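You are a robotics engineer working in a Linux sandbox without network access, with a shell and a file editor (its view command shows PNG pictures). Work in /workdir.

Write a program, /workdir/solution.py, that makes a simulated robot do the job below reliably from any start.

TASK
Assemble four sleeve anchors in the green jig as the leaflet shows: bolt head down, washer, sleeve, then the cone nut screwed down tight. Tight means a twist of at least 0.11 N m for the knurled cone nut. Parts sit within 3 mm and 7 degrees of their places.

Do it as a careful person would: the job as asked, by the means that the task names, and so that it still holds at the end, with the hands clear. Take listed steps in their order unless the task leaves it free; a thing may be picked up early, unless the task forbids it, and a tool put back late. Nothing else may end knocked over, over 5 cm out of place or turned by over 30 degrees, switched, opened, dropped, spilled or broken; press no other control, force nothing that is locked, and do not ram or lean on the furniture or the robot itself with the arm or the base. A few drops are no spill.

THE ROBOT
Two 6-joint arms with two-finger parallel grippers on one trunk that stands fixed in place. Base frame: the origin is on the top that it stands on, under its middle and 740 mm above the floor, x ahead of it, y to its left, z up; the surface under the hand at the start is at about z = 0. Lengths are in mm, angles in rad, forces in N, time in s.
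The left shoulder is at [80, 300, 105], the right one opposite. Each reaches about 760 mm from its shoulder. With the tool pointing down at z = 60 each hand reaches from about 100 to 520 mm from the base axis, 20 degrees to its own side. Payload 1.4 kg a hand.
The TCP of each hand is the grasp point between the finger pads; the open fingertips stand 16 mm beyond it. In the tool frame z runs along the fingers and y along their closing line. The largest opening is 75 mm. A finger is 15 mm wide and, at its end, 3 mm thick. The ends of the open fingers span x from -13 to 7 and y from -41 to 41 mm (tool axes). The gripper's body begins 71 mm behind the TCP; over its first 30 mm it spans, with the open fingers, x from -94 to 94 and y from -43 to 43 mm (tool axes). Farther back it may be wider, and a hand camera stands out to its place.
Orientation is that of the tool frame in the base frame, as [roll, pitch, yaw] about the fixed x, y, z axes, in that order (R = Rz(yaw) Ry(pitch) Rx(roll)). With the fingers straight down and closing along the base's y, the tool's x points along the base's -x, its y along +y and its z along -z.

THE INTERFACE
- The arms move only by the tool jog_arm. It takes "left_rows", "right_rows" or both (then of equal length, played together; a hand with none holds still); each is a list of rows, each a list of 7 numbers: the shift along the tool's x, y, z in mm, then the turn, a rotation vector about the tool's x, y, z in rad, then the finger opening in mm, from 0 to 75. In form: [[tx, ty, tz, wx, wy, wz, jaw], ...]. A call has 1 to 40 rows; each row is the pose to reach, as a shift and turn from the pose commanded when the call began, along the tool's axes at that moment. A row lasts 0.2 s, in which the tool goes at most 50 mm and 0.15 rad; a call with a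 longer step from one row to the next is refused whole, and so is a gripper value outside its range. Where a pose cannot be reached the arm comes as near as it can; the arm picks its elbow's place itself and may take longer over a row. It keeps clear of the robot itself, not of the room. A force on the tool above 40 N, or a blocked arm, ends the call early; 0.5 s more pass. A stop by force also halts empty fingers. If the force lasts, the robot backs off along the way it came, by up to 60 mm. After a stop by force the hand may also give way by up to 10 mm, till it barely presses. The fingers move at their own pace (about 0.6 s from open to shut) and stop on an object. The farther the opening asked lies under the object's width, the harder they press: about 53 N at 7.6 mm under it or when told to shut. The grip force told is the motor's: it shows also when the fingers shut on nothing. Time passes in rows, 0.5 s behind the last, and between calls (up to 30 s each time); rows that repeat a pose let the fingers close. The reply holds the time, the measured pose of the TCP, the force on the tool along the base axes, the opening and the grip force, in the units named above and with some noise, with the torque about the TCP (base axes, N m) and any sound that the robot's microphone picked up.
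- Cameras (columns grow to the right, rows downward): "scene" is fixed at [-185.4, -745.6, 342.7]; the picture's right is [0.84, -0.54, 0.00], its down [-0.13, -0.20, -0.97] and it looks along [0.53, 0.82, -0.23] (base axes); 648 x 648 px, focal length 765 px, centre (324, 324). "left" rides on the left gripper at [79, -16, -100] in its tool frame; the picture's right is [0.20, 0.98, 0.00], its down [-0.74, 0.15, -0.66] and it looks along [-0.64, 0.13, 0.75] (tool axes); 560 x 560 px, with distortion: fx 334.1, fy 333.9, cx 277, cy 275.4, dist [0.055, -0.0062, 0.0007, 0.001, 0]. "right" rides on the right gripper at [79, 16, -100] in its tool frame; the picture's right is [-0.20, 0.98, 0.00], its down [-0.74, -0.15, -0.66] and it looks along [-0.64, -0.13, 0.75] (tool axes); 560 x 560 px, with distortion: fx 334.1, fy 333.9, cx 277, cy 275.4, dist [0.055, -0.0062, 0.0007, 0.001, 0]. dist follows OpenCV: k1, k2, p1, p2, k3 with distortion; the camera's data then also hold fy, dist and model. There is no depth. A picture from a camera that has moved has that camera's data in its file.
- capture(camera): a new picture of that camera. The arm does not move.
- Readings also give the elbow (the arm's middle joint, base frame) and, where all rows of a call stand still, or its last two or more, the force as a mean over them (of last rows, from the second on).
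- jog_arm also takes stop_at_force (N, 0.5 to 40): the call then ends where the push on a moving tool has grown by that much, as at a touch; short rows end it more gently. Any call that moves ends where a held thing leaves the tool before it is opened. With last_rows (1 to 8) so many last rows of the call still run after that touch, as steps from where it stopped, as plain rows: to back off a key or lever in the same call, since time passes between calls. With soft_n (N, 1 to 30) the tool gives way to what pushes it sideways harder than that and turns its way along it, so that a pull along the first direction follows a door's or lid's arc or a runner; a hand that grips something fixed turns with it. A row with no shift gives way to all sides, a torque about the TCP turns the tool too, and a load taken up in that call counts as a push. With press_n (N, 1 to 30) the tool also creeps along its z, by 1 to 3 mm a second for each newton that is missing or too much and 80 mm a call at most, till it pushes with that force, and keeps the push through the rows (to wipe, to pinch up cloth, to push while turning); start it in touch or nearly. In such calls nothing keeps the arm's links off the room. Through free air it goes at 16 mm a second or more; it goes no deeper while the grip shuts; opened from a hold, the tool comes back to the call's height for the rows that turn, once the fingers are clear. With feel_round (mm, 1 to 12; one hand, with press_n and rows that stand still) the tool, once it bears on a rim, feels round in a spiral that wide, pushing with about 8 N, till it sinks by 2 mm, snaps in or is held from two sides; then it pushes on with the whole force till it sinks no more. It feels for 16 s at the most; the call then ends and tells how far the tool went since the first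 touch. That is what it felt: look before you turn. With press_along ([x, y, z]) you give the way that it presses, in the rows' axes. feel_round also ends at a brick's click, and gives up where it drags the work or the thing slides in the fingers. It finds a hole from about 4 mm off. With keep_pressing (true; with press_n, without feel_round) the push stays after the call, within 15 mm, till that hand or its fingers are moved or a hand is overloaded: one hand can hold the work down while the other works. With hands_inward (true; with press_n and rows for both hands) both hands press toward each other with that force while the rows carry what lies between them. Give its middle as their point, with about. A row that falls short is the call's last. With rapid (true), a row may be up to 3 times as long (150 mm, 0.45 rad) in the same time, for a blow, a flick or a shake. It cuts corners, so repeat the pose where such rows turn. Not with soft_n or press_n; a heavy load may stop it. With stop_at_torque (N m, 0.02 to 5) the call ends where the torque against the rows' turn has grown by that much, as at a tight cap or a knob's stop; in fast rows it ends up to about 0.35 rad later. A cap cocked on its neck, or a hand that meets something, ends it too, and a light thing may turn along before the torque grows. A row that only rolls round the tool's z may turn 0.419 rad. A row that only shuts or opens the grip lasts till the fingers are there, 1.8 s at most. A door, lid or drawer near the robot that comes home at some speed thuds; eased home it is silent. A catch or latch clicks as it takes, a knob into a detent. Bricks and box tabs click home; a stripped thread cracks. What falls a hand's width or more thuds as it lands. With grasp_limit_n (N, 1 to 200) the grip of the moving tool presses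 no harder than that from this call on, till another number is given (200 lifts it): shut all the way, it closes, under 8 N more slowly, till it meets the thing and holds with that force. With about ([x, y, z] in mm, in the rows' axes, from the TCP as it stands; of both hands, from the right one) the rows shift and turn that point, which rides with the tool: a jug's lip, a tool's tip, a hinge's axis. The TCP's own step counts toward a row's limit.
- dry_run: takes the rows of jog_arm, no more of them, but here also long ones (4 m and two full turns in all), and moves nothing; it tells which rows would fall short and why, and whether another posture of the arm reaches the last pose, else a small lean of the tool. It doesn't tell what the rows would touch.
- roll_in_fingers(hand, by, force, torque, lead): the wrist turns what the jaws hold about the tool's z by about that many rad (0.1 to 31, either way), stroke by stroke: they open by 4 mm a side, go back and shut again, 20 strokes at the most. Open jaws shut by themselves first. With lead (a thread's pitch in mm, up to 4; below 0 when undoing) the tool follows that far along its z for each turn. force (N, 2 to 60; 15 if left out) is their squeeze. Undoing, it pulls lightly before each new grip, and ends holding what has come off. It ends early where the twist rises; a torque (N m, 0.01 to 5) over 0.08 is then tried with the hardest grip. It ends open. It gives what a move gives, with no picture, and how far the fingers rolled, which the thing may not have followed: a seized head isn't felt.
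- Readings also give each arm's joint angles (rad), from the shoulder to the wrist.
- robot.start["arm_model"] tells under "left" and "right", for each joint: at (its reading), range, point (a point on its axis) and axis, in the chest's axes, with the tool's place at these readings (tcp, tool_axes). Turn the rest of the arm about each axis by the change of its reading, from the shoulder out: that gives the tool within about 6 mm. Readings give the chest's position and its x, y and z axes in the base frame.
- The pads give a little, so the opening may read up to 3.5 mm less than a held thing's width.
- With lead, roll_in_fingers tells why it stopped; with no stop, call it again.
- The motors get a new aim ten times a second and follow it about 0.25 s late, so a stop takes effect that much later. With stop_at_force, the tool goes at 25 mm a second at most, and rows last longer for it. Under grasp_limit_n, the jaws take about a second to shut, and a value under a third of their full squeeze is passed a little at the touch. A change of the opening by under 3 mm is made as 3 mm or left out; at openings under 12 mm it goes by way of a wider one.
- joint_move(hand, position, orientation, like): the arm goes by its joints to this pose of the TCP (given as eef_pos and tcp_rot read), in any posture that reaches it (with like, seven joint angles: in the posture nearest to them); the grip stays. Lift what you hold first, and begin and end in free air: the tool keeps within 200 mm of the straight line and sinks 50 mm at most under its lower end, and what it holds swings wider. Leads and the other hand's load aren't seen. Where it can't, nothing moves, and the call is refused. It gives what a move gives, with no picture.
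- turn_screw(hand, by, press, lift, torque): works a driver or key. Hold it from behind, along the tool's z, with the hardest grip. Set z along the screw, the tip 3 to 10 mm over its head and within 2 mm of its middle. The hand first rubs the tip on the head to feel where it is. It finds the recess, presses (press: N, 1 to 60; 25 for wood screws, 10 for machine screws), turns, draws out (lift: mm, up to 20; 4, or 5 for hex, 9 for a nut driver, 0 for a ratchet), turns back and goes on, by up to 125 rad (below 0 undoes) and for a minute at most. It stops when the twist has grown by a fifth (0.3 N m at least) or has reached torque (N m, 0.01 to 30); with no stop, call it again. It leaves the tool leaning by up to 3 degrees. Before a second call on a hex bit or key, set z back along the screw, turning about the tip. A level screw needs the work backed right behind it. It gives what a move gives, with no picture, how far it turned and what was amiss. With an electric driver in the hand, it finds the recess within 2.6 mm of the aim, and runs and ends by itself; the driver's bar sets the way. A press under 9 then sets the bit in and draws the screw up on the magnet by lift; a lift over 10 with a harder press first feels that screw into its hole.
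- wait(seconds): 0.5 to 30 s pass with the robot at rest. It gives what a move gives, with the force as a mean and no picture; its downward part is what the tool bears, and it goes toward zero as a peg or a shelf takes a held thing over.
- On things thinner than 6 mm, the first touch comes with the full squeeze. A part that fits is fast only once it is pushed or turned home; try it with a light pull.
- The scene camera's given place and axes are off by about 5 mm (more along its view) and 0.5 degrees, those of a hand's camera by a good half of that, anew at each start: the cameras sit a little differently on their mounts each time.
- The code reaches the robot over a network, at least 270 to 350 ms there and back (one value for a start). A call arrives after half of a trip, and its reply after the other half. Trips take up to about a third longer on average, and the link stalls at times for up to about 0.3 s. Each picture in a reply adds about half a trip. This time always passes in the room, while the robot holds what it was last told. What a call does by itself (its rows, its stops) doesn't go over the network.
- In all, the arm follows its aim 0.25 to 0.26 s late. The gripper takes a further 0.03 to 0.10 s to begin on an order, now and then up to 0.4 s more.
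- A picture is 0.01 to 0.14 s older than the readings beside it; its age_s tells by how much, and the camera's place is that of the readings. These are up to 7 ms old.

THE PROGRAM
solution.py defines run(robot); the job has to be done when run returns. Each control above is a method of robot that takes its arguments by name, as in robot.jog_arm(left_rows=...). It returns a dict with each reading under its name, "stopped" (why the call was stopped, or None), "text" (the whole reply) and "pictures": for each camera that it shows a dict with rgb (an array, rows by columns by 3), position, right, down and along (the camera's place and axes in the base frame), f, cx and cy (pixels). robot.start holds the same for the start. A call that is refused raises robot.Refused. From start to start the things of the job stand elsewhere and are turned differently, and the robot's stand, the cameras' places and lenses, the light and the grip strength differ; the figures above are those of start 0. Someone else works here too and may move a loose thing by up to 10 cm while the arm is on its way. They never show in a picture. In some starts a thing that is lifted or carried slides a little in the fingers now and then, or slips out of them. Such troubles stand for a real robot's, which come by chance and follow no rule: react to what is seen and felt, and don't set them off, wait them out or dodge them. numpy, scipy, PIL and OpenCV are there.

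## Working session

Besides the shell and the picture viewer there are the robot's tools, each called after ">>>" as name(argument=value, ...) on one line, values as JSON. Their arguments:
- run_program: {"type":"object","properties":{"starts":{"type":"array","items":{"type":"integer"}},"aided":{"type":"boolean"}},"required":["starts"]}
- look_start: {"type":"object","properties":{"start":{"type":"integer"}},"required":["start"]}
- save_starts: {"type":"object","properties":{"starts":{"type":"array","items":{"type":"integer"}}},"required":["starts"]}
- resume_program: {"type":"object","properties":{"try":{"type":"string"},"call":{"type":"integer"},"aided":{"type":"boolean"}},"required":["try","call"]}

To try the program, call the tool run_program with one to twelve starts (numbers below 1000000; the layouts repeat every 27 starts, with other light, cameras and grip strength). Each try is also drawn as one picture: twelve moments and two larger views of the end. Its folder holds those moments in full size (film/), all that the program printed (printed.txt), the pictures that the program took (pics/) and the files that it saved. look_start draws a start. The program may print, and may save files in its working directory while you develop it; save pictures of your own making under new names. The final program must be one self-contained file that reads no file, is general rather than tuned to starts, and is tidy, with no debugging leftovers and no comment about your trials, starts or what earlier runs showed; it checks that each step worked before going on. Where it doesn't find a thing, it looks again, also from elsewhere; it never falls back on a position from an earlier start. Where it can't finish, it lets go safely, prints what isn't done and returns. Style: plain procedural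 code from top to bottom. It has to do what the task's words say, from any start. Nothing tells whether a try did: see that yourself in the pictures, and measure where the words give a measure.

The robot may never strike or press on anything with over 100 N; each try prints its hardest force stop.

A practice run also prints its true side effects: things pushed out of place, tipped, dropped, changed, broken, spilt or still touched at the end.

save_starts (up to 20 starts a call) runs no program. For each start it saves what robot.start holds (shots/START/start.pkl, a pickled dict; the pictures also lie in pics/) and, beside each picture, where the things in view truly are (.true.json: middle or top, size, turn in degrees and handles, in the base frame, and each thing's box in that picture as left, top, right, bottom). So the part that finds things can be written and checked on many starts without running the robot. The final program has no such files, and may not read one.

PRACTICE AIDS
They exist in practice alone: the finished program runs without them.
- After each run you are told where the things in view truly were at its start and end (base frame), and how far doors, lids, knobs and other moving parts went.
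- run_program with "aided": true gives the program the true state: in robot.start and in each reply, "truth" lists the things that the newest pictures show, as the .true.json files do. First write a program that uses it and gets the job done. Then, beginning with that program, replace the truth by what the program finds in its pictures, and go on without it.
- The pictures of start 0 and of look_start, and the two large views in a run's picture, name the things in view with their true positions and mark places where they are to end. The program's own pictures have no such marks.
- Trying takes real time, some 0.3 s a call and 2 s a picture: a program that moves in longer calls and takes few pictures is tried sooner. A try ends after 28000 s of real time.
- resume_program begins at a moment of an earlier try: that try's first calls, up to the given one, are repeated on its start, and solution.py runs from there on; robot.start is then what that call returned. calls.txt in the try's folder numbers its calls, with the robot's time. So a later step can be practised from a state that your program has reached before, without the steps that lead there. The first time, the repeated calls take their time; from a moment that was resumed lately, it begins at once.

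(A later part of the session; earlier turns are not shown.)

```bash
cd /workdir; cat mk.sh; cat src/p1_base.py src/p2_vision.py
```

```text
cd /workdir; cat src/p1_base.py src/p2_vision.py src/p2b_locate.py src/p2c_parts.py src/p3_motion.py src/p4_plan.py src/p5_handle.py src/p6_task.py "$@" src/zdev.py > solution.py; python -m py_compile solution.py
"""Assemble four sleeve anchors in the green jig: bolts, washers, sleeves, then cone nuts.

Poses are 4 x 4 frames in the base frame, in mm. A part's frame has its origin in the middle of
its lower end and z along its axis. The arms' readings are off by millimetres and degrees, so every
picture of the jig and the two boards also corrects a model of each arm's errors.
"""
from itertools import product

import cv2
import numpy as np
from scipy.spatial import ConvexHull
from scipy.spatial.transform import Rotation

HANDS = ("left", "right")
SIDE = {"left": -1.0, "right": 1.0}
DEG = np.pi / 180
X, Y, Z = np.eye(3)
TALLEST = 112.0   # nothing of the job stands higher

arms = {}       # for each hand: its build, its last reading, the jaw order and the part it holds
world = {}      # the robot, the calibration, the fixtures and the parts that are known


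# ---------------------------------------------------------------- frames

def unit(v):
    return v / np.maximum(np.linalg.norm(v, axis=-1, keepdims=True), 1e-9)


def rot(vector):
    vector = np.array(vector, float)
    return Rotation.from_rotvec(vector.reshape(-1, 3)).as_matrix().reshape(vector.shape[:-1] + (3, 3))


def spin(axis, angle):
    return rot(np.asarray(angle, float)[..., None] * axis)


def rotvec(R):
    return Rotation.from_matrix(np.array(R).reshape(-1, 3, 3)).as_rotvec().reshape(R.shape[:-2] + (3,))


def frame(R=np.eye(3), p=(0, 0, 0)):
    p = np.asarray(p, float)
    T = np.zeros(np.broadcast_shapes(R.shape[:-2], p.shape[:-1]) + (4, 4))
    T[..., :3, :3], T[..., :3, 3], T[..., 3, 3] = R, p, 1
    return T


def inv(T):
    R = np.swapaxes(T[..., :3, :3], -1, -2)
    return frame(R, -(R @ T[..., :3, 3:])[..., 0])


def apply(T, points):
    """Points (n x 3) of the frame or frames T, in the outer frame."""
    return np.asarray(points, float) @ np.swapaxes(T[..., :3, :3], -1, -2) + T[..., None, :3, 3]


def local_points(T, points):
    return (points - T[:3, 3]) @ T[:3, :3]


def spot(T, point):
    return T[..., :3, :3] @ np.asarray(point, float) + T[..., :3, 3]


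def shifted(T, by):
    return frame(T[..., :3, :3], T[..., :3, 3] + by)


def nudged(T, step, pivot):
    """T turned by step[3:6] about the pivot and shifted by step[:3], along the outer axes."""
    R = rot(step[..., 3:6])
    return frame(R, pivot - (R @ pivot[..., None])[..., 0] + step[..., :3]) @ T


def gap(A, B):
    """The shift and the turn that lead from A to B."""
    turn = rotvec(B[..., :3, :3] @ np.swapaxes(A[..., :3, :3], -1, -2))
    return np.concatenate([B[..., :3, 3] - A[..., :3, 3], turn], -1)


def flat_pose(x, y, yaw, z=0.0):
    return frame(spin(Z, yaw), np.stack(np.broadcast_arrays(x, y, z), -1))


def wrap(angle, period=2 * np.pi):
    return (angle + period / 2) % period - period / 2


def grid(*axes):
    return np.stack(np.meshgrid(*axes, indexing="ij"), -1).reshape(-1, len(axes))


# ---------------------------------------------------------------- the arms and their errors

JOINTS = [0, 1, 3, 4, 5, 6]
CAMERA_MOUNT = {"left": frame(rot([-0.5992, -0.4879, 1.3038]), [78.7, -16.4, -100.2]),
                "right": frame(rot([-0.5144, -0.6326, 1.6897]), [78.7, 16.4, -100.2])}
LINK_WEIGHTS = np.array([1.2, 1.0, 0.45, 0.4, 0.7]) * 9.81e-3

# The calibration holds, for each arm, joint offsets, sag under load, play, the error of its foot and
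# that of its camera; behind the two arms follow x, y and yaw of each fixture.
OFFSET, SAG, PLAY, FOOT, MOUNT = (slice(0, 6), slice(6, 10), slice(10, 12), slice(12, 18), slice(18, 24))
ARM_MEAN = np.r_[np.zeros(6), np.array([0.05, 0.0, 0.3, 0.25, 0.15, 0.15]) * DEG, np.zeros(12)]
ARM_SPREAD = np.r_[np.array([0.9, 0.7, 0.8, 1.9, 1.9, 3.0, 0.04, 0.08, 0.15, 0.3, 0.1, 0.15]) * DEG,
                   5, 5, 2.5, np.array([0.7, 0.9, 0.2]) * DEG, 1.8, 1.8, 3.5, np.full(3, 0.2 * DEG)]
FIXTURES = ("jig", "rack", "board")
SLOT = {"left": np.arange(24), "right": np.arange(24, 48),
        "jig": np.arange(48, 51), "rack": np.arange(51, 54), "board": np.arange(54, 57)}


def set_up_arm(hand, start):
    """Link lengths and joint ranges, from the model that the robot gives of itself."""
    model = start["arm_model"][hand]
    at, points = np.array(model["at"])[JOINTS], np.array(model["point"])[JOINTS] + start["chest position"]
    axes, tool = np.array(model["axis"])[JOINTS], np.array(model["tool_axes"])
    tcp = np.array(model["tcp"]) + start["chest position"]
    centre = points[4] + axes[4] * ((points[3] - points[4]) @ axes[4])
    fore = points[3] - points[2]
    arms[hand] = dict(
        foot=np.r_[points[0, :2], points[1, 2]], neck=np.linalg.norm((points[1] - points[0])[:2]),
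        upper=np.linalg.norm(points[2] - points[1]), fore=np.linalg.norm(fore),
        wrist=np.linalg.norm(centre - points[3]), tool=tool @ (tcp - centre) * [1, 0, 1],
        crook=at[1] + at[2] - np.arctan2(fore @ np.cross(axes[1], Z), fore[2]),
        range=np.array(model["range"])[JOINTS], jaw=75.0, held=None, fix=np.eye(4), mounted=False, parked=False)


def chain(hand, q):
    """The tool's pose, and a point and the axis of each joint, for ideal joints at the angles q."""
    arm, side = arms[hand], SIDE[hand]
    swing = spin(Z, side * q[..., 0])
    shoulder = arm["foot"] + swing[..., 0] * arm["neck"]
    elbow = shoulder + (swing @ spin(Y, q[..., 1]))[..., 2] * arm["upper"]
    wrist = elbow + (swing @ spin(Y, q[..., 1] + q[..., 2] - arm["crook"]))[..., 2] * arm["fore"]
    bend = swing @ spin(Y, q[..., 1] + q[..., 2] + q[..., 3])
    centre = wrist + bend[..., 2] * arm["wrist"]
    R = bend @ spin(X, side * (q[..., 4] - np.pi / 2)) @ spin(Z, side * q[..., 5])
    points = np.stack([arm["foot"] + 0 * elbow, shoulder, elbow, wrist, centre, centre], -2)
    axes = np.stack([side * swing[..., 2]] + [swing[..., 1]] * 3 + [side * bend[..., 0], side * R[..., 2]], -2)
    return frame(R, centre + R @ arm["tool"]), points, axes


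def ideal_angles(hand, T):
    """The joint angles of an ideal arm for the pose T, and by how many mm the pose is within its span."""
    arm, side = arms[hand], SIDE[hand]
    centre = spot(T, -arm["tool"]) - arm["foot"]
    swing = np.arctan2(centre[..., 1], centre[..., 0])
    R = spin(Z, -swing) @ T[..., :3, :3]
    bend = np.arctan2(R[..., 0, 2], R[..., 2, 2]) % (2 * np.pi)
    out = np.hypot(centre[..., 0], centre[..., 1]) - arm["neck"] - arm["wrist"] * np.sin(bend)
    up = centre[..., 2] - arm["wrist"] * np.cos(bend)
    a, b, span = arm["upper"], arm["fore"], np.hypot(out, up)
    shoulder = np.arctan2(out, up) - np.arccos(np.clip((a * a + span ** 2 - b * b) / (2 * a * span), -1, 1))
    elbow = np.arccos(np.clip((span ** 2 - a * a - b * b) / (2 * a * b), -1, 1)) + arm["crook"]
    R = spin(Y, -bend) @ R
    yaw, roll = np.arctan2(-R[..., 1, 2], R[..., 2, 2]), np.arctan2(-R[..., 0, 1], R[..., 0, 0])
    q = [side * swing, shoulder, elbow, bend - shoulder - elbow, np.pi / 2 + side * yaw, side * roll]
    return np.stack(q, -1), a + b - span


def gravity_torques(hand, q):
    T, points, axes = chain(hand, q)
    masses = np.stack([points[..., 1:3, :].mean(-2), points[..., 2:4, :].mean(-2), points[..., 3:5, :].mean(-2),
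                       points[..., 4, :], spot(T, [-40, 0, -85])], -2)
    lever = masses[..., None, :, :] - points[..., 1:5, None, :]
    moment = axes[..., 1:5, None, 1] * lever[..., 0] - axes[..., 1:5, None, 0] * lever[..., 1]
    return (moment * LINK_WEIGHTS * np.triu(np.ones((4, 5)))).sum(-1)


def joint_errors(hand, q, error):
    torque = gravity_torques(hand, q)
    off = error[..., OFFSET] + np.zeros_like(q)
    off[..., 1:5] += error[..., SAG] * torque
    off[..., 3:5] += error[..., PLAY] * np.tanh(torque[..., 2:] / 0.1)
    return off


def foot_error(hand, error):
    return nudged(np.eye(4), error[..., FOOT], arms[hand]["foot"] * [1, 1, 0.6])


def arm_error(hand):
    return world["state"][SLOT[hand]]


def modelled_pose(hand, q, error):
    return foot_error(hand, error) @ chain(hand, q + joint_errors(hand, q, error))[0]


def camera_mount(hand, error):
    return CAMERA_MOUNT[hand] @ nudged(np.eye(4), error[..., MOUNT], np.zeros(3))


def true_pose(hand, q=None):
    """Where the tool truly is: the error model, and what the last picture showed beyond it."""
    return modelled_pose(hand, arms[hand]["q"] if q is None else q, arm_error(hand)) @ arms[hand]["fix"]


def motor_angles(hand, T):
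    """The readings at which the tool truly stands at T, and how far inside the joints' ranges they lie."""
    error, limits = arm_error(hand), arms[hand]["range"]
    q, slack = ideal_angles(hand, inv(foot_error(hand, error)) @ T @ inv(arms[hand]["fix"]))
    q = q - joint_errors(hand, q - error[OFFSET], error)
    room = np.minimum(q - limits[:, 0], limits[:, 1] - q).min(-1)
    return q, np.minimum(room, (slack - 8) / 150)


def note_reading(reply):
    for hand in HANDS:
        read = frame(Rotation.from_euler("xyz", reply[hand + "_tcp_rot"]).as_matrix(), reply[hand + "_eef_pos"])
        arms[hand].update(read=read, q=ideal_angles(hand, read)[0], opening=reply[hand + "_opening"],
                          force=np.array(reply[hand + "_contact_force"]),
                          torque=np.array(reply[hand + "_ft_torque"]))
    return reply


def set_up(robot):
    world.update(robot=robot, state=np.r_[ARM_MEAN, ARM_MEAN, np.zeros(9)], found=set(), leaflet=None, parts=[],
                 ceiling=TALLEST, hints=[], mistaken=[], troubles=0, gone=0, random=np.random.default_rng(1),
                 spread=np.diag(np.r_[ARM_SPREAD, ARM_SPREAD, np.ones(9)] ** 2))
    for hand in HANDS:
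        set_up_arm(hand, robot.start)
    note_reading(robot.start)
    for arm in arms.values():
        arm["aim"] = arm["read"]


# ---------------------------------------------------------------- shapes
# A shape has straight edges, rings and round walls that show in pictures, and convex solids that hide them.

def solid(corners):
    corners = np.array(corners, float)
    middle = corners.mean(0)
    return dict(planes=np.unique(np.round(ConvexHull(corners).equations, 5), axis=0), corners=corners,
                middle=middle, radius=np.linalg.norm(corners - middle, axis=1).max())


def polygon(radius, z, sides, x=0.0, y=0.0, phase=0.0):
    angle = phase + np.arange(sides) * 2 * np.pi / sides
    return np.c_[x + radius * np.cos(angle), y + radius * np.sin(angle), np.full(sides, z)]


def hexagon(across, z, x=0.0):
    return polygon(across / np.sqrt(3), z, 6, x, phase=30 * DEG)


def rectangle(length, width, z, y=0.0):
    return np.array([[1, 1, 0], [-1, 1, 0], [-1, -1, 0], [1, -1, 0]]) * [length / 2, width / 2, 0] + [0, y, z]


def edge(a, b, step):
    """Points along a straight edge, each with its direction."""
    a, b = np.array(a, float), np.array(b, float)
    count = max(int(np.linalg.norm(b - a) / step), 1)
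    share = np.linspace(0, 1, count + 2)[1:-1, None]
    return np.c_[a + share * (b - a), np.tile(unit(b - a), (count, 1))]


def loop(corners, step):
    return np.vstack([edge(a, b, step) for a, b in zip(corners, np.roll(corners, -1, 0))])


def ring(radius, z, count, x=0.0, y=0.0):
    return np.c_[polygon(radius, z, count, x, y), polygon(1, 0, count, phase=np.pi / 2)]


def turned(profile, x=0.0, y=0.0):
    return solid(np.vstack([polygon(radius, z, 16, x, y) for radius, z in profile]))


def slab(length, width, low, high, y=0.0, step=5.0):
    under, over = rectangle(length, width, low, y), rectangle(length, width, high, y)
    return [loop(under, step), loop(over, step)], solid(np.vstack([under, over]))


def shape(edges, solids, walls=(), dark=False):
    return dict(edges=np.vstack(edges), solids=solids, walls=walls, dark=dark)


LEAN = 20 * DEG
SOCKETS = (-75.0, -25.0, 25.0, 75.0)
PEGS = (-85.5, -28.5, 28.5, 85.5)
DIM = dict(jl=209.05, jw=68.9, j0=2.95, j1=19.75, floor=20.55, rim=28.0,
           rl=230., rw=120., r0=2.6, r1=11.7, bl=220.4, bw=39.9, b0=12., b1=28., by=32., hole=12.,
           sl=229.3, sw=118.7, s0=1.7, s1=12., pr=4.9, pt=3.9, p1=30.5, p2=17.7, py=31.8,
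           head=8., af=19., shank=6., neck=79., tip=4.6, top=80.4,
           wr=14.82, wb=6.53, w0=0.4, w1=4., sr=8.85, sb=6.53, sl0=0., sl1=57.9, se=8.8,
           n0=7.43, n1=9.17, nk=8., nb=6.13, nz0=0., nz1=20.1, nb0=6.5)


def make_shapes(d):
    edges, plate = slab(d["jl"], d["jw"], d["j0"], d["j1"])
    solids = [plate]
    for x in SOCKETS:
        loops = [hexagon(32.2, d["rim"], x), hexagon(32.2, d["floor"], x),
                 hexagon(22.45, d["rim"], x), hexagon(19.7, d["floor"], x)]
        edges += [loop(corners, 3.2) for corners in loops]
        solids += [solid(np.vstack([corners[[k - 1, k]] for corners in loops])) for k in range(6)]
    jig = shape(edges, solids, dark=True)

    edges, plate = slab(d["rl"], d["rw"], d["r0"], d["r1"])
    more, bar = slab(d["bl"], d["bw"], d["b0"], d["b1"], d["by"])
    rack = shape(edges + more + [ring(d["hole"], d["b1"], 20, x, 32) for x in PEGS], [plate, bar], dark=True)

    edges, plate = slab(d["sl"], d["sw"], d["s0"], d["s1"])
    pegs = [(x, y, top) for x in PEGS for y, top in ((d["py"], d["p1"]), (-d["py"], d["p2"]))]
    board = shape(edges + [ring(d["pt"], top, 10, x, y) for x, y, top in pegs],
                  [plate] + [turned([(d["pr"], 12), (d["pr"], top - 1), (d["pt"], top)], x, y) for x, y, top in pegs],
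                  [(x, y, d["pr"], 13, d["pr"], top - 1, 3) for x, y, top in pegs], dark=True)

    under, over = hexagon(d["af"], 0), hexagon(d["af"], d["head"])
    bolt = shape([loop(under, 2.1), loop(over, 2.1), ring(d["tip"], d["top"], 20)]
                 + [edge(a, b, 2.5) for a, b in zip(under, over)],
                 [solid(np.vstack([under, over])), turned([(d["shank"], 8), (d["shank"], d["neck"]), (d["tip"], d["top"])])],
                 [(0, 0, d["shank"], 12, d["shank"], 77, 22)])
    washer = shape([ring(d["wr"], d["w0"], 36), ring(d["wr"], d["w1"], 36), ring(d["wb"], 4, 18), ring(d["wb"], 0, 18)],
                   [turned([(d["wr"], 0), (d["wr"], 4)])])
    sleeve = shape([ring(radius, z, 24) for radius in (d["se"], d["sb"]) for z in (d["sl0"], d["sl1"])],
                   [turned([(d["sr"] - 0.2, d["sl0"]), (d["sr"] - 0.2, d["sl1"])])], [(0, 0, d["sr"], 2, d["sr"], 56, 20)])
    nut = shape([ring(d["n0"], d["nz0"], 24), ring(d["nb0"], d["nz0"], 18), ring(d["n1"], d["nz1"], 26), ring(d["nb"], d["nz1"], 20)],
                [turned([(d["n0"], d["nz0"]), (d["n1"], d["nk"]), (d["n1"], d["nz1"])])],
                [(0, 0, d["n0"], d["nz0"], d["n1"], d["nk"], 6), (0, 0, d["n1"], d["nk"], d["n1"], d["nz1"], 8)])
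    return dict(jig=jig, rack=rack, board=board, bolt=bolt, washer=washer, sleeve=sleeve, nut=nut)


SHAPES = make_shapes(DIM)

# Cuts through a finger: z, then x of its back and its front, then y of its inner and its outer face.
FINGER = np.array([[15.3, -6.5, 6.3, 0, 3], [-12, -30, 6, 1, 7.6], [-40, -55, 7, 2, 19.2], [-66, -92, 8, 2, 31]])
FINGER_EDGES = np.vstack([edge([5.67, 3.15, 13.63], [5.86, 7.55, -11.89], 2), edge([5.86, 7.55, -11.89], [6.08, 19.1, -40], 2.2),
                          edge([-6.79, -0.33, 14.42], [-55.11, 2.5, -40], 4.5), edge([6.51, 0.51, 16.43], [-6.79, -0.33, 14.42], 4),
                          edge([5.67, 3.15, 13.63], [6.51, 0.51, 16.43], 3)])


def gripper_solids(opening, grow):
    solids = [solid(grid([-95, 22], [-75, 75], [-100, -64]))]
    for sign in (1, -1):
        cuts = [grid([back - grow, front + grow], sign * (opening / 2 + np.array([inner - grow, outer + grow])),
                     [z + grow * (z > 0)]) for z, back, front, inner, outer in FINGER]
        solids += [solid(np.vstack(cuts[:2])), solid(np.vstack(cuts[1:]))]
    return solids


def fixture_pose(name):
    return flat_pose(*world["state"][SLOT[name]])


def hidden(points, eye, solids):
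    """Which points the solids hide from the eye."""
    length = np.linalg.norm(eye - points, axis=1)
    way, out = unit(eye - points), np.zeros(len(points), bool)
    for body in solids:
        near = np.flatnonzero(np.linalg.norm(np.cross(body["middle"] - points, way), axis=1) < body["radius"])
        if len(near):
            planes = body["planes"]
            rate = way[near] @ planes[:, :3].T
            rate = np.where(np.abs(rate) < 1e-9, 1e-9, rate)
            cut = -(points[near] @ planes[:, :3].T + planes[:, 3] + 0.05) / rate
            enter = np.maximum(np.where(rate < 0, cut, -1e9).max(1), 0.6)
            out[near] |= enter < np.minimum(np.where(rate > 0, cut, 1e9).min(1), length[near])
    return out


def contour(form, eye):
    """The edges of a shape, and the outlines of its round walls as seen from the eye."""
    edges = [form["edges"]]
    for x, y, r0, z0, r1, z1, count in form["walls"]:
        slope, away = (r1 - r0) / (z1 - z0), np.hypot(eye[0] - x, eye[1] - y)
        share = (r0 + slope * (eye[2] - z0)) / max(away, 1e-6)
        if abs(share) < 0.95:
            for sign in (1, -1):
                angle = np.arctan2(eye[1] - y, eye[0] - x) + sign * np.arccos(share)
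                out = np.array([np.cos(angle), np.sin(angle), 0])
                a, b = out * r0 + [x, y, z0], out * r1 + [x, y, z1]
                edges.append(edge(a, b, np.linalg.norm(b - a) / (count + 0.5)))
    return np.vstack(edges)


# ---------------------------------------------------------------- pictures

def project(view, points):
    """Pixels of points that are given in the camera's frame."""
    depth = np.maximum(points[..., 2], 1.0)
    x, y = np.clip(points[..., 0] / depth, -1.6, 1.6), np.clip(points[..., 1] / depth, -1.6, 1.6)
    k1, k2, p1, p2, k3 = view["dist"]
    r = x * x + y * y
    scale = 1 + r * (k1 + r * (k2 + r * k3))
    return np.stack([view["f"] * (x * scale + 2 * p1 * x * y + p2 * (r + 2 * x * x)) + view["cx"],
                     view["fy"] * (y * scale + p1 * (r + 2 * y * y) + 2 * p2 * x * y) + view["cy"]], -1)


def in_picture(view, points, pixels, border=4):
    size = np.array(view["rgb"].shape[1::-1])
    return (points[..., 2] > 20) & (pixels > border).all(-1) & (pixels < size - 1 - border).all(-1)


def sample(image, pixels):
    flat = pixels.reshape(-1, 2).astype(np.float32)
    padded = np.vstack([flat, np.zeros((-len(flat) % 1024 or 1024 * (len(flat) == 0), 2), np.float32)])
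    values = cv2.remap(image, padded.reshape(-1, 1024, 2), None, cv2.INTER_LINEAR, borderMode=cv2.BORDER_REPLICATE)
    return values.reshape((-1,) + image.shape[2:])[:len(flat)].reshape(pixels.shape[:-1] + image.shape[2:])


def make_view(hand, picture):
    """A picture, with the arm's state and with what is needed to measure in it."""
    rgb = np.asarray(picture["rgb"])
    view = dict(hand=hand, rgb=rgb, f=picture["f"], fy=picture.get("fy", picture["f"]), cx=picture["cx"], cy=picture["cy"],
                dist=picture.get("dist", np.zeros(5)), q=arms[hand]["q"], opening=arms[hand]["opening"],
                held=arms[hand]["held"], tone=cv2.GaussianBlur(np.sqrt(rgb.astype(np.float32) + 8) * 16, (0, 0), 0.6))
    view["gripper"] = gripper_solids(view["opening"], 0.9)
    view["mount"] = camera_mount(hand, arm_error(hand))
    view["pose"] = true_pose(hand) @ view["mount"]
    return view


def visible_edges(view, form, T, screens):
    """The edges of a shape at T (in the camera's frame) that show: points, pixels and normals.

    screens lists (solids, pose in the camera's frame) of all else that may be in the way.
    """
    eye = inv(T)[:3, 3]
    edges = contour(form, eye)
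    points = apply(T, edges[:, :3])
    pixels = project(view, points)
    along = project(view, points + 0.5 * edges[:, 3:] @ T[:3, :3].T) - pixels
    keep = in_picture(view, points, pixels) & (np.linalg.norm(along, axis=1) > 0.12)
    for solids, pose in [(form["solids"], T)] + screens:
        if keep.any():
            back = inv(pose)
            keep[keep] = ~hidden(apply(back, points[keep]), back[:3, 3], solids)
    return edges[keep, :3], pixels[keep], unit(along[keep])[:, ::-1] * [1, -1]


def nearest_edges(image, pixels, normals, reach, rising=False):
    """How far along each normal the picture has an edge (with rising: from dark to light), and how strong it is."""
    steps = np.arange(-reach - 1.5, reach + 1.51, 0.5)
    line = pixels[:, None] + steps[None, :, None] * normals[:, None]
    profile = sum(sample(image, line + k * (normals[:, ::-1] * [1, -1])[:, None]) for k in (-1, 0, 1)) / 3
    slope = profile[:, 3:] - profile[:, :-3]
    slope = (slope[:, 1:] + slope[:, :-1]) / 2
    slope, steps = np.linalg.norm(np.maximum(slope, 0) if rising else slope, axis=2), steps[2:-2]
    peak = (slope[:, 1:-1] >= slope[:, :-2]) & (slope[:, 1:-1] > slope[:, 2:])
    best = np.argmax(peak * slope[:, 1:-1] ** (0.5 if reach <= 3.5 else 1) * np.exp(-(steps[1:-1] / reach) ** 2), 1) + 1
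    row = np.arange(len(pixels))
    a, b, c = slope[row, best - 1], slope[row, best], slope[row, best + 1]
    found = peak[row, best - 1]
    return np.where(found, steps[best] + 0.25 * (a - c) / np.minimum(a - 2 * b + c, -1e-6), reach), b * found


def rays(view, pixels):
    """The directions of pixels in the camera's frame."""
    K = np.array([[view["f"], 0, view["cx"]], [0, view["fy"], view["cy"]], [0, 0, 1]])
    flat = cv2.undistortPoints(np.array(pixels, float).reshape(-1, 1, 2), K, np.array(view["dist"], float))[:, 0]
    return unit(np.c_[flat, np.ones(len(flat))])


def covers(view, solids, T, pixels):
    """Which pixels the solids at T (in the camera's frame) cover."""
    return hidden(local_points(T, rays(view, pixels) * 2000), inv(T)[:3, 3], solids)


def match_edges(view, form, T, screens, reach):
    """Pair a shape's edges with the picture's. From afar only its outline is paired, which can't be mistaken."""
    points, pixels, normals = visible_edges(view, form, T, screens)
    if reach > 3.5 and len(points):
        behind, ahead = (covers(view, form["solids"], T, pixels + side * normals) for side in (-1.5, 1.5))
        points, pixels, normals = (a[~(behind & ahead)] for a in (points, pixels, normals * (1 - 2 * ahead[:, None])))
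    offset, strength = nearest_edges(view["tone"], pixels, normals, reach, reach > 3.5 and form["dark"])
    weight = np.clip(strength / 12, 0, 1) ** 2
    return dict(points=points, seen=pixels + offset[:, None] * normals, normals=normals, weight=weight,
                good=np.clip(strength / 9, 0, 1) * np.exp(-0.5 * (offset / 0.8) ** 2))


def edge_equations(view, match, pose_of, guess, reach):
    """Normal equations for the unknowns behind pose_of, which gives a shape's pose in the camera's frame."""
    poses = pose_of(guess + np.vstack([0 * guess, np.eye(len(guess)) * 1e-4]))
    miss = ((match["seen"] - project(view, apply(poses, match["points"]))) * match["normals"]).sum(-1)
    rate = (miss[0] - miss[1:]) / 1e-4
    weight = match["weight"] / (1 + (miss[0] / max(reach / 4, 0.45)) ** 2) ** (1 if reach > 2 else 2) / max(reach / 2, 1)
    return rate * weight @ rate.T, rate @ (weight * miss[0])


def solve_edges(terms, spread, reaches, guess=None):
    """Fit unknowns with the prior covariance spread to edges. Each term is (view, shape, pose_of, screens).

    Gives the unknowns, their covariance and the last matches.
    """
    prior = np.linalg.inv(spread)
    guess = np.zeros(len(spread)) if guess is None else guess
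    for reach in reaches:
        matches = [match_edges(view, form, pose_of(guess), screens, reach) for view, form, pose_of, screens in terms]
        for _ in range(2):
            H, b = prior.copy(), -prior @ guess
            for (view, _, pose_of, _), match in zip(terms, matches):
                if len(match["points"]):
                    more, pull = edge_equations(view, match, pose_of, guess, reach)
                    H, b = H + more, b + pull
            guess = guess + np.linalg.solve(H, b)
    return guess, np.linalg.inv(H), matches


def quality(matches):
    good = np.concatenate([match["good"] for match in matches])
    return good.sum() / (len(good) + 6)


def outline_scores(view, form, poses, typical, screens):
    """How well the picture's edges follow a shape at each of many poses near the typical one."""
    if world.get("slopes", [None])[0] is not view["tone"]:
        soft = cv2.GaussianBlur(view["tone"], (0, 0), 1.2)
        world["slopes"] = [view["tone"]] + [cv2.Sobel(soft, -1, *way) / 8 for way in ((1, 0), (0, 1))]
    points, _, normals = visible_edges(view, form, typical, screens)
    pixels = project(view, apply(poses, points))
    across = sum(sample(slope, pixels) * normal[:, None] for slope, normal in zip(world["slopes"][1:], normals.T))
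    return np.sqrt(np.linalg.norm(across, axis=-1)).sum(-1) / (len(points) + 6)


def best_fit(terms, spread, reaches, guess=None, rounds=3):
    """As solve_edges, but a fit that is only fair is tried again from the likeliest poses around it."""
    prior = np.linalg.inv(spread)

    def merit(fit):
        return sum(match["good"].sum() for match in fit[2]) - 0.3 * fit[0] @ prior @ fit[0]

    best = solve_edges(terms, spread, reaches, guess)
    for _ in range(rounds):
        if not 0.36 < quality(best[2]) < 0.8:
            break
        count = sum(len(match["good"]) for match in best[2])
        scatter = np.linalg.inv((np.linalg.inv(best[1]) - prior) * len(spread) ** 0.5 / count / 4 + prior)
        starts = best[0] + world["random"].normal(size=(400, len(spread))) @ np.linalg.cholesky((scatter + scatter.T) / 2).T
        scores = sum(outline_scores(view, form, pose_of(starts), pose_of(best[0]), screens) for view, form, pose_of, screens in terms)
        fit = max((solve_edges(terms, spread, (3.4, 2.4, 1.6, 1.6), start) for start in starts[np.argsort(-scores)[:2]]), key=merit)
        if merit(fit) < merit(best) + 0.02 * count and quality(best[2]) > 0.66:
            break
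        best = max(best, fit, key=merit)
    return best


def screens_for(view, camera, skip=None):
    """The gripper, the parts and the fixtures, but for skip, as they stand in the camera's frame."""
    tool = inv(view["mount"])
    screens = [(view["gripper"], tool)]
    if view["held"] is not None and view["held"] is not skip:
        screens.append((SHAPES[view["held"]["kind"]]["solids"], tool @ view["held"]["grip"]))
    if camera is not None:
        screens += [(SHAPES[part["kind"]]["solids"], inv(camera) @ part["pose"]) for part in world["parts"]
                    if part is not skip and part["pose"] is not None]
        screens += [(SHAPES[name]["solids"], inv(camera) @ fixture_pose(name)) for name in FIXTURES
                    if name in world["found"] and name != skip]
    return screens
```

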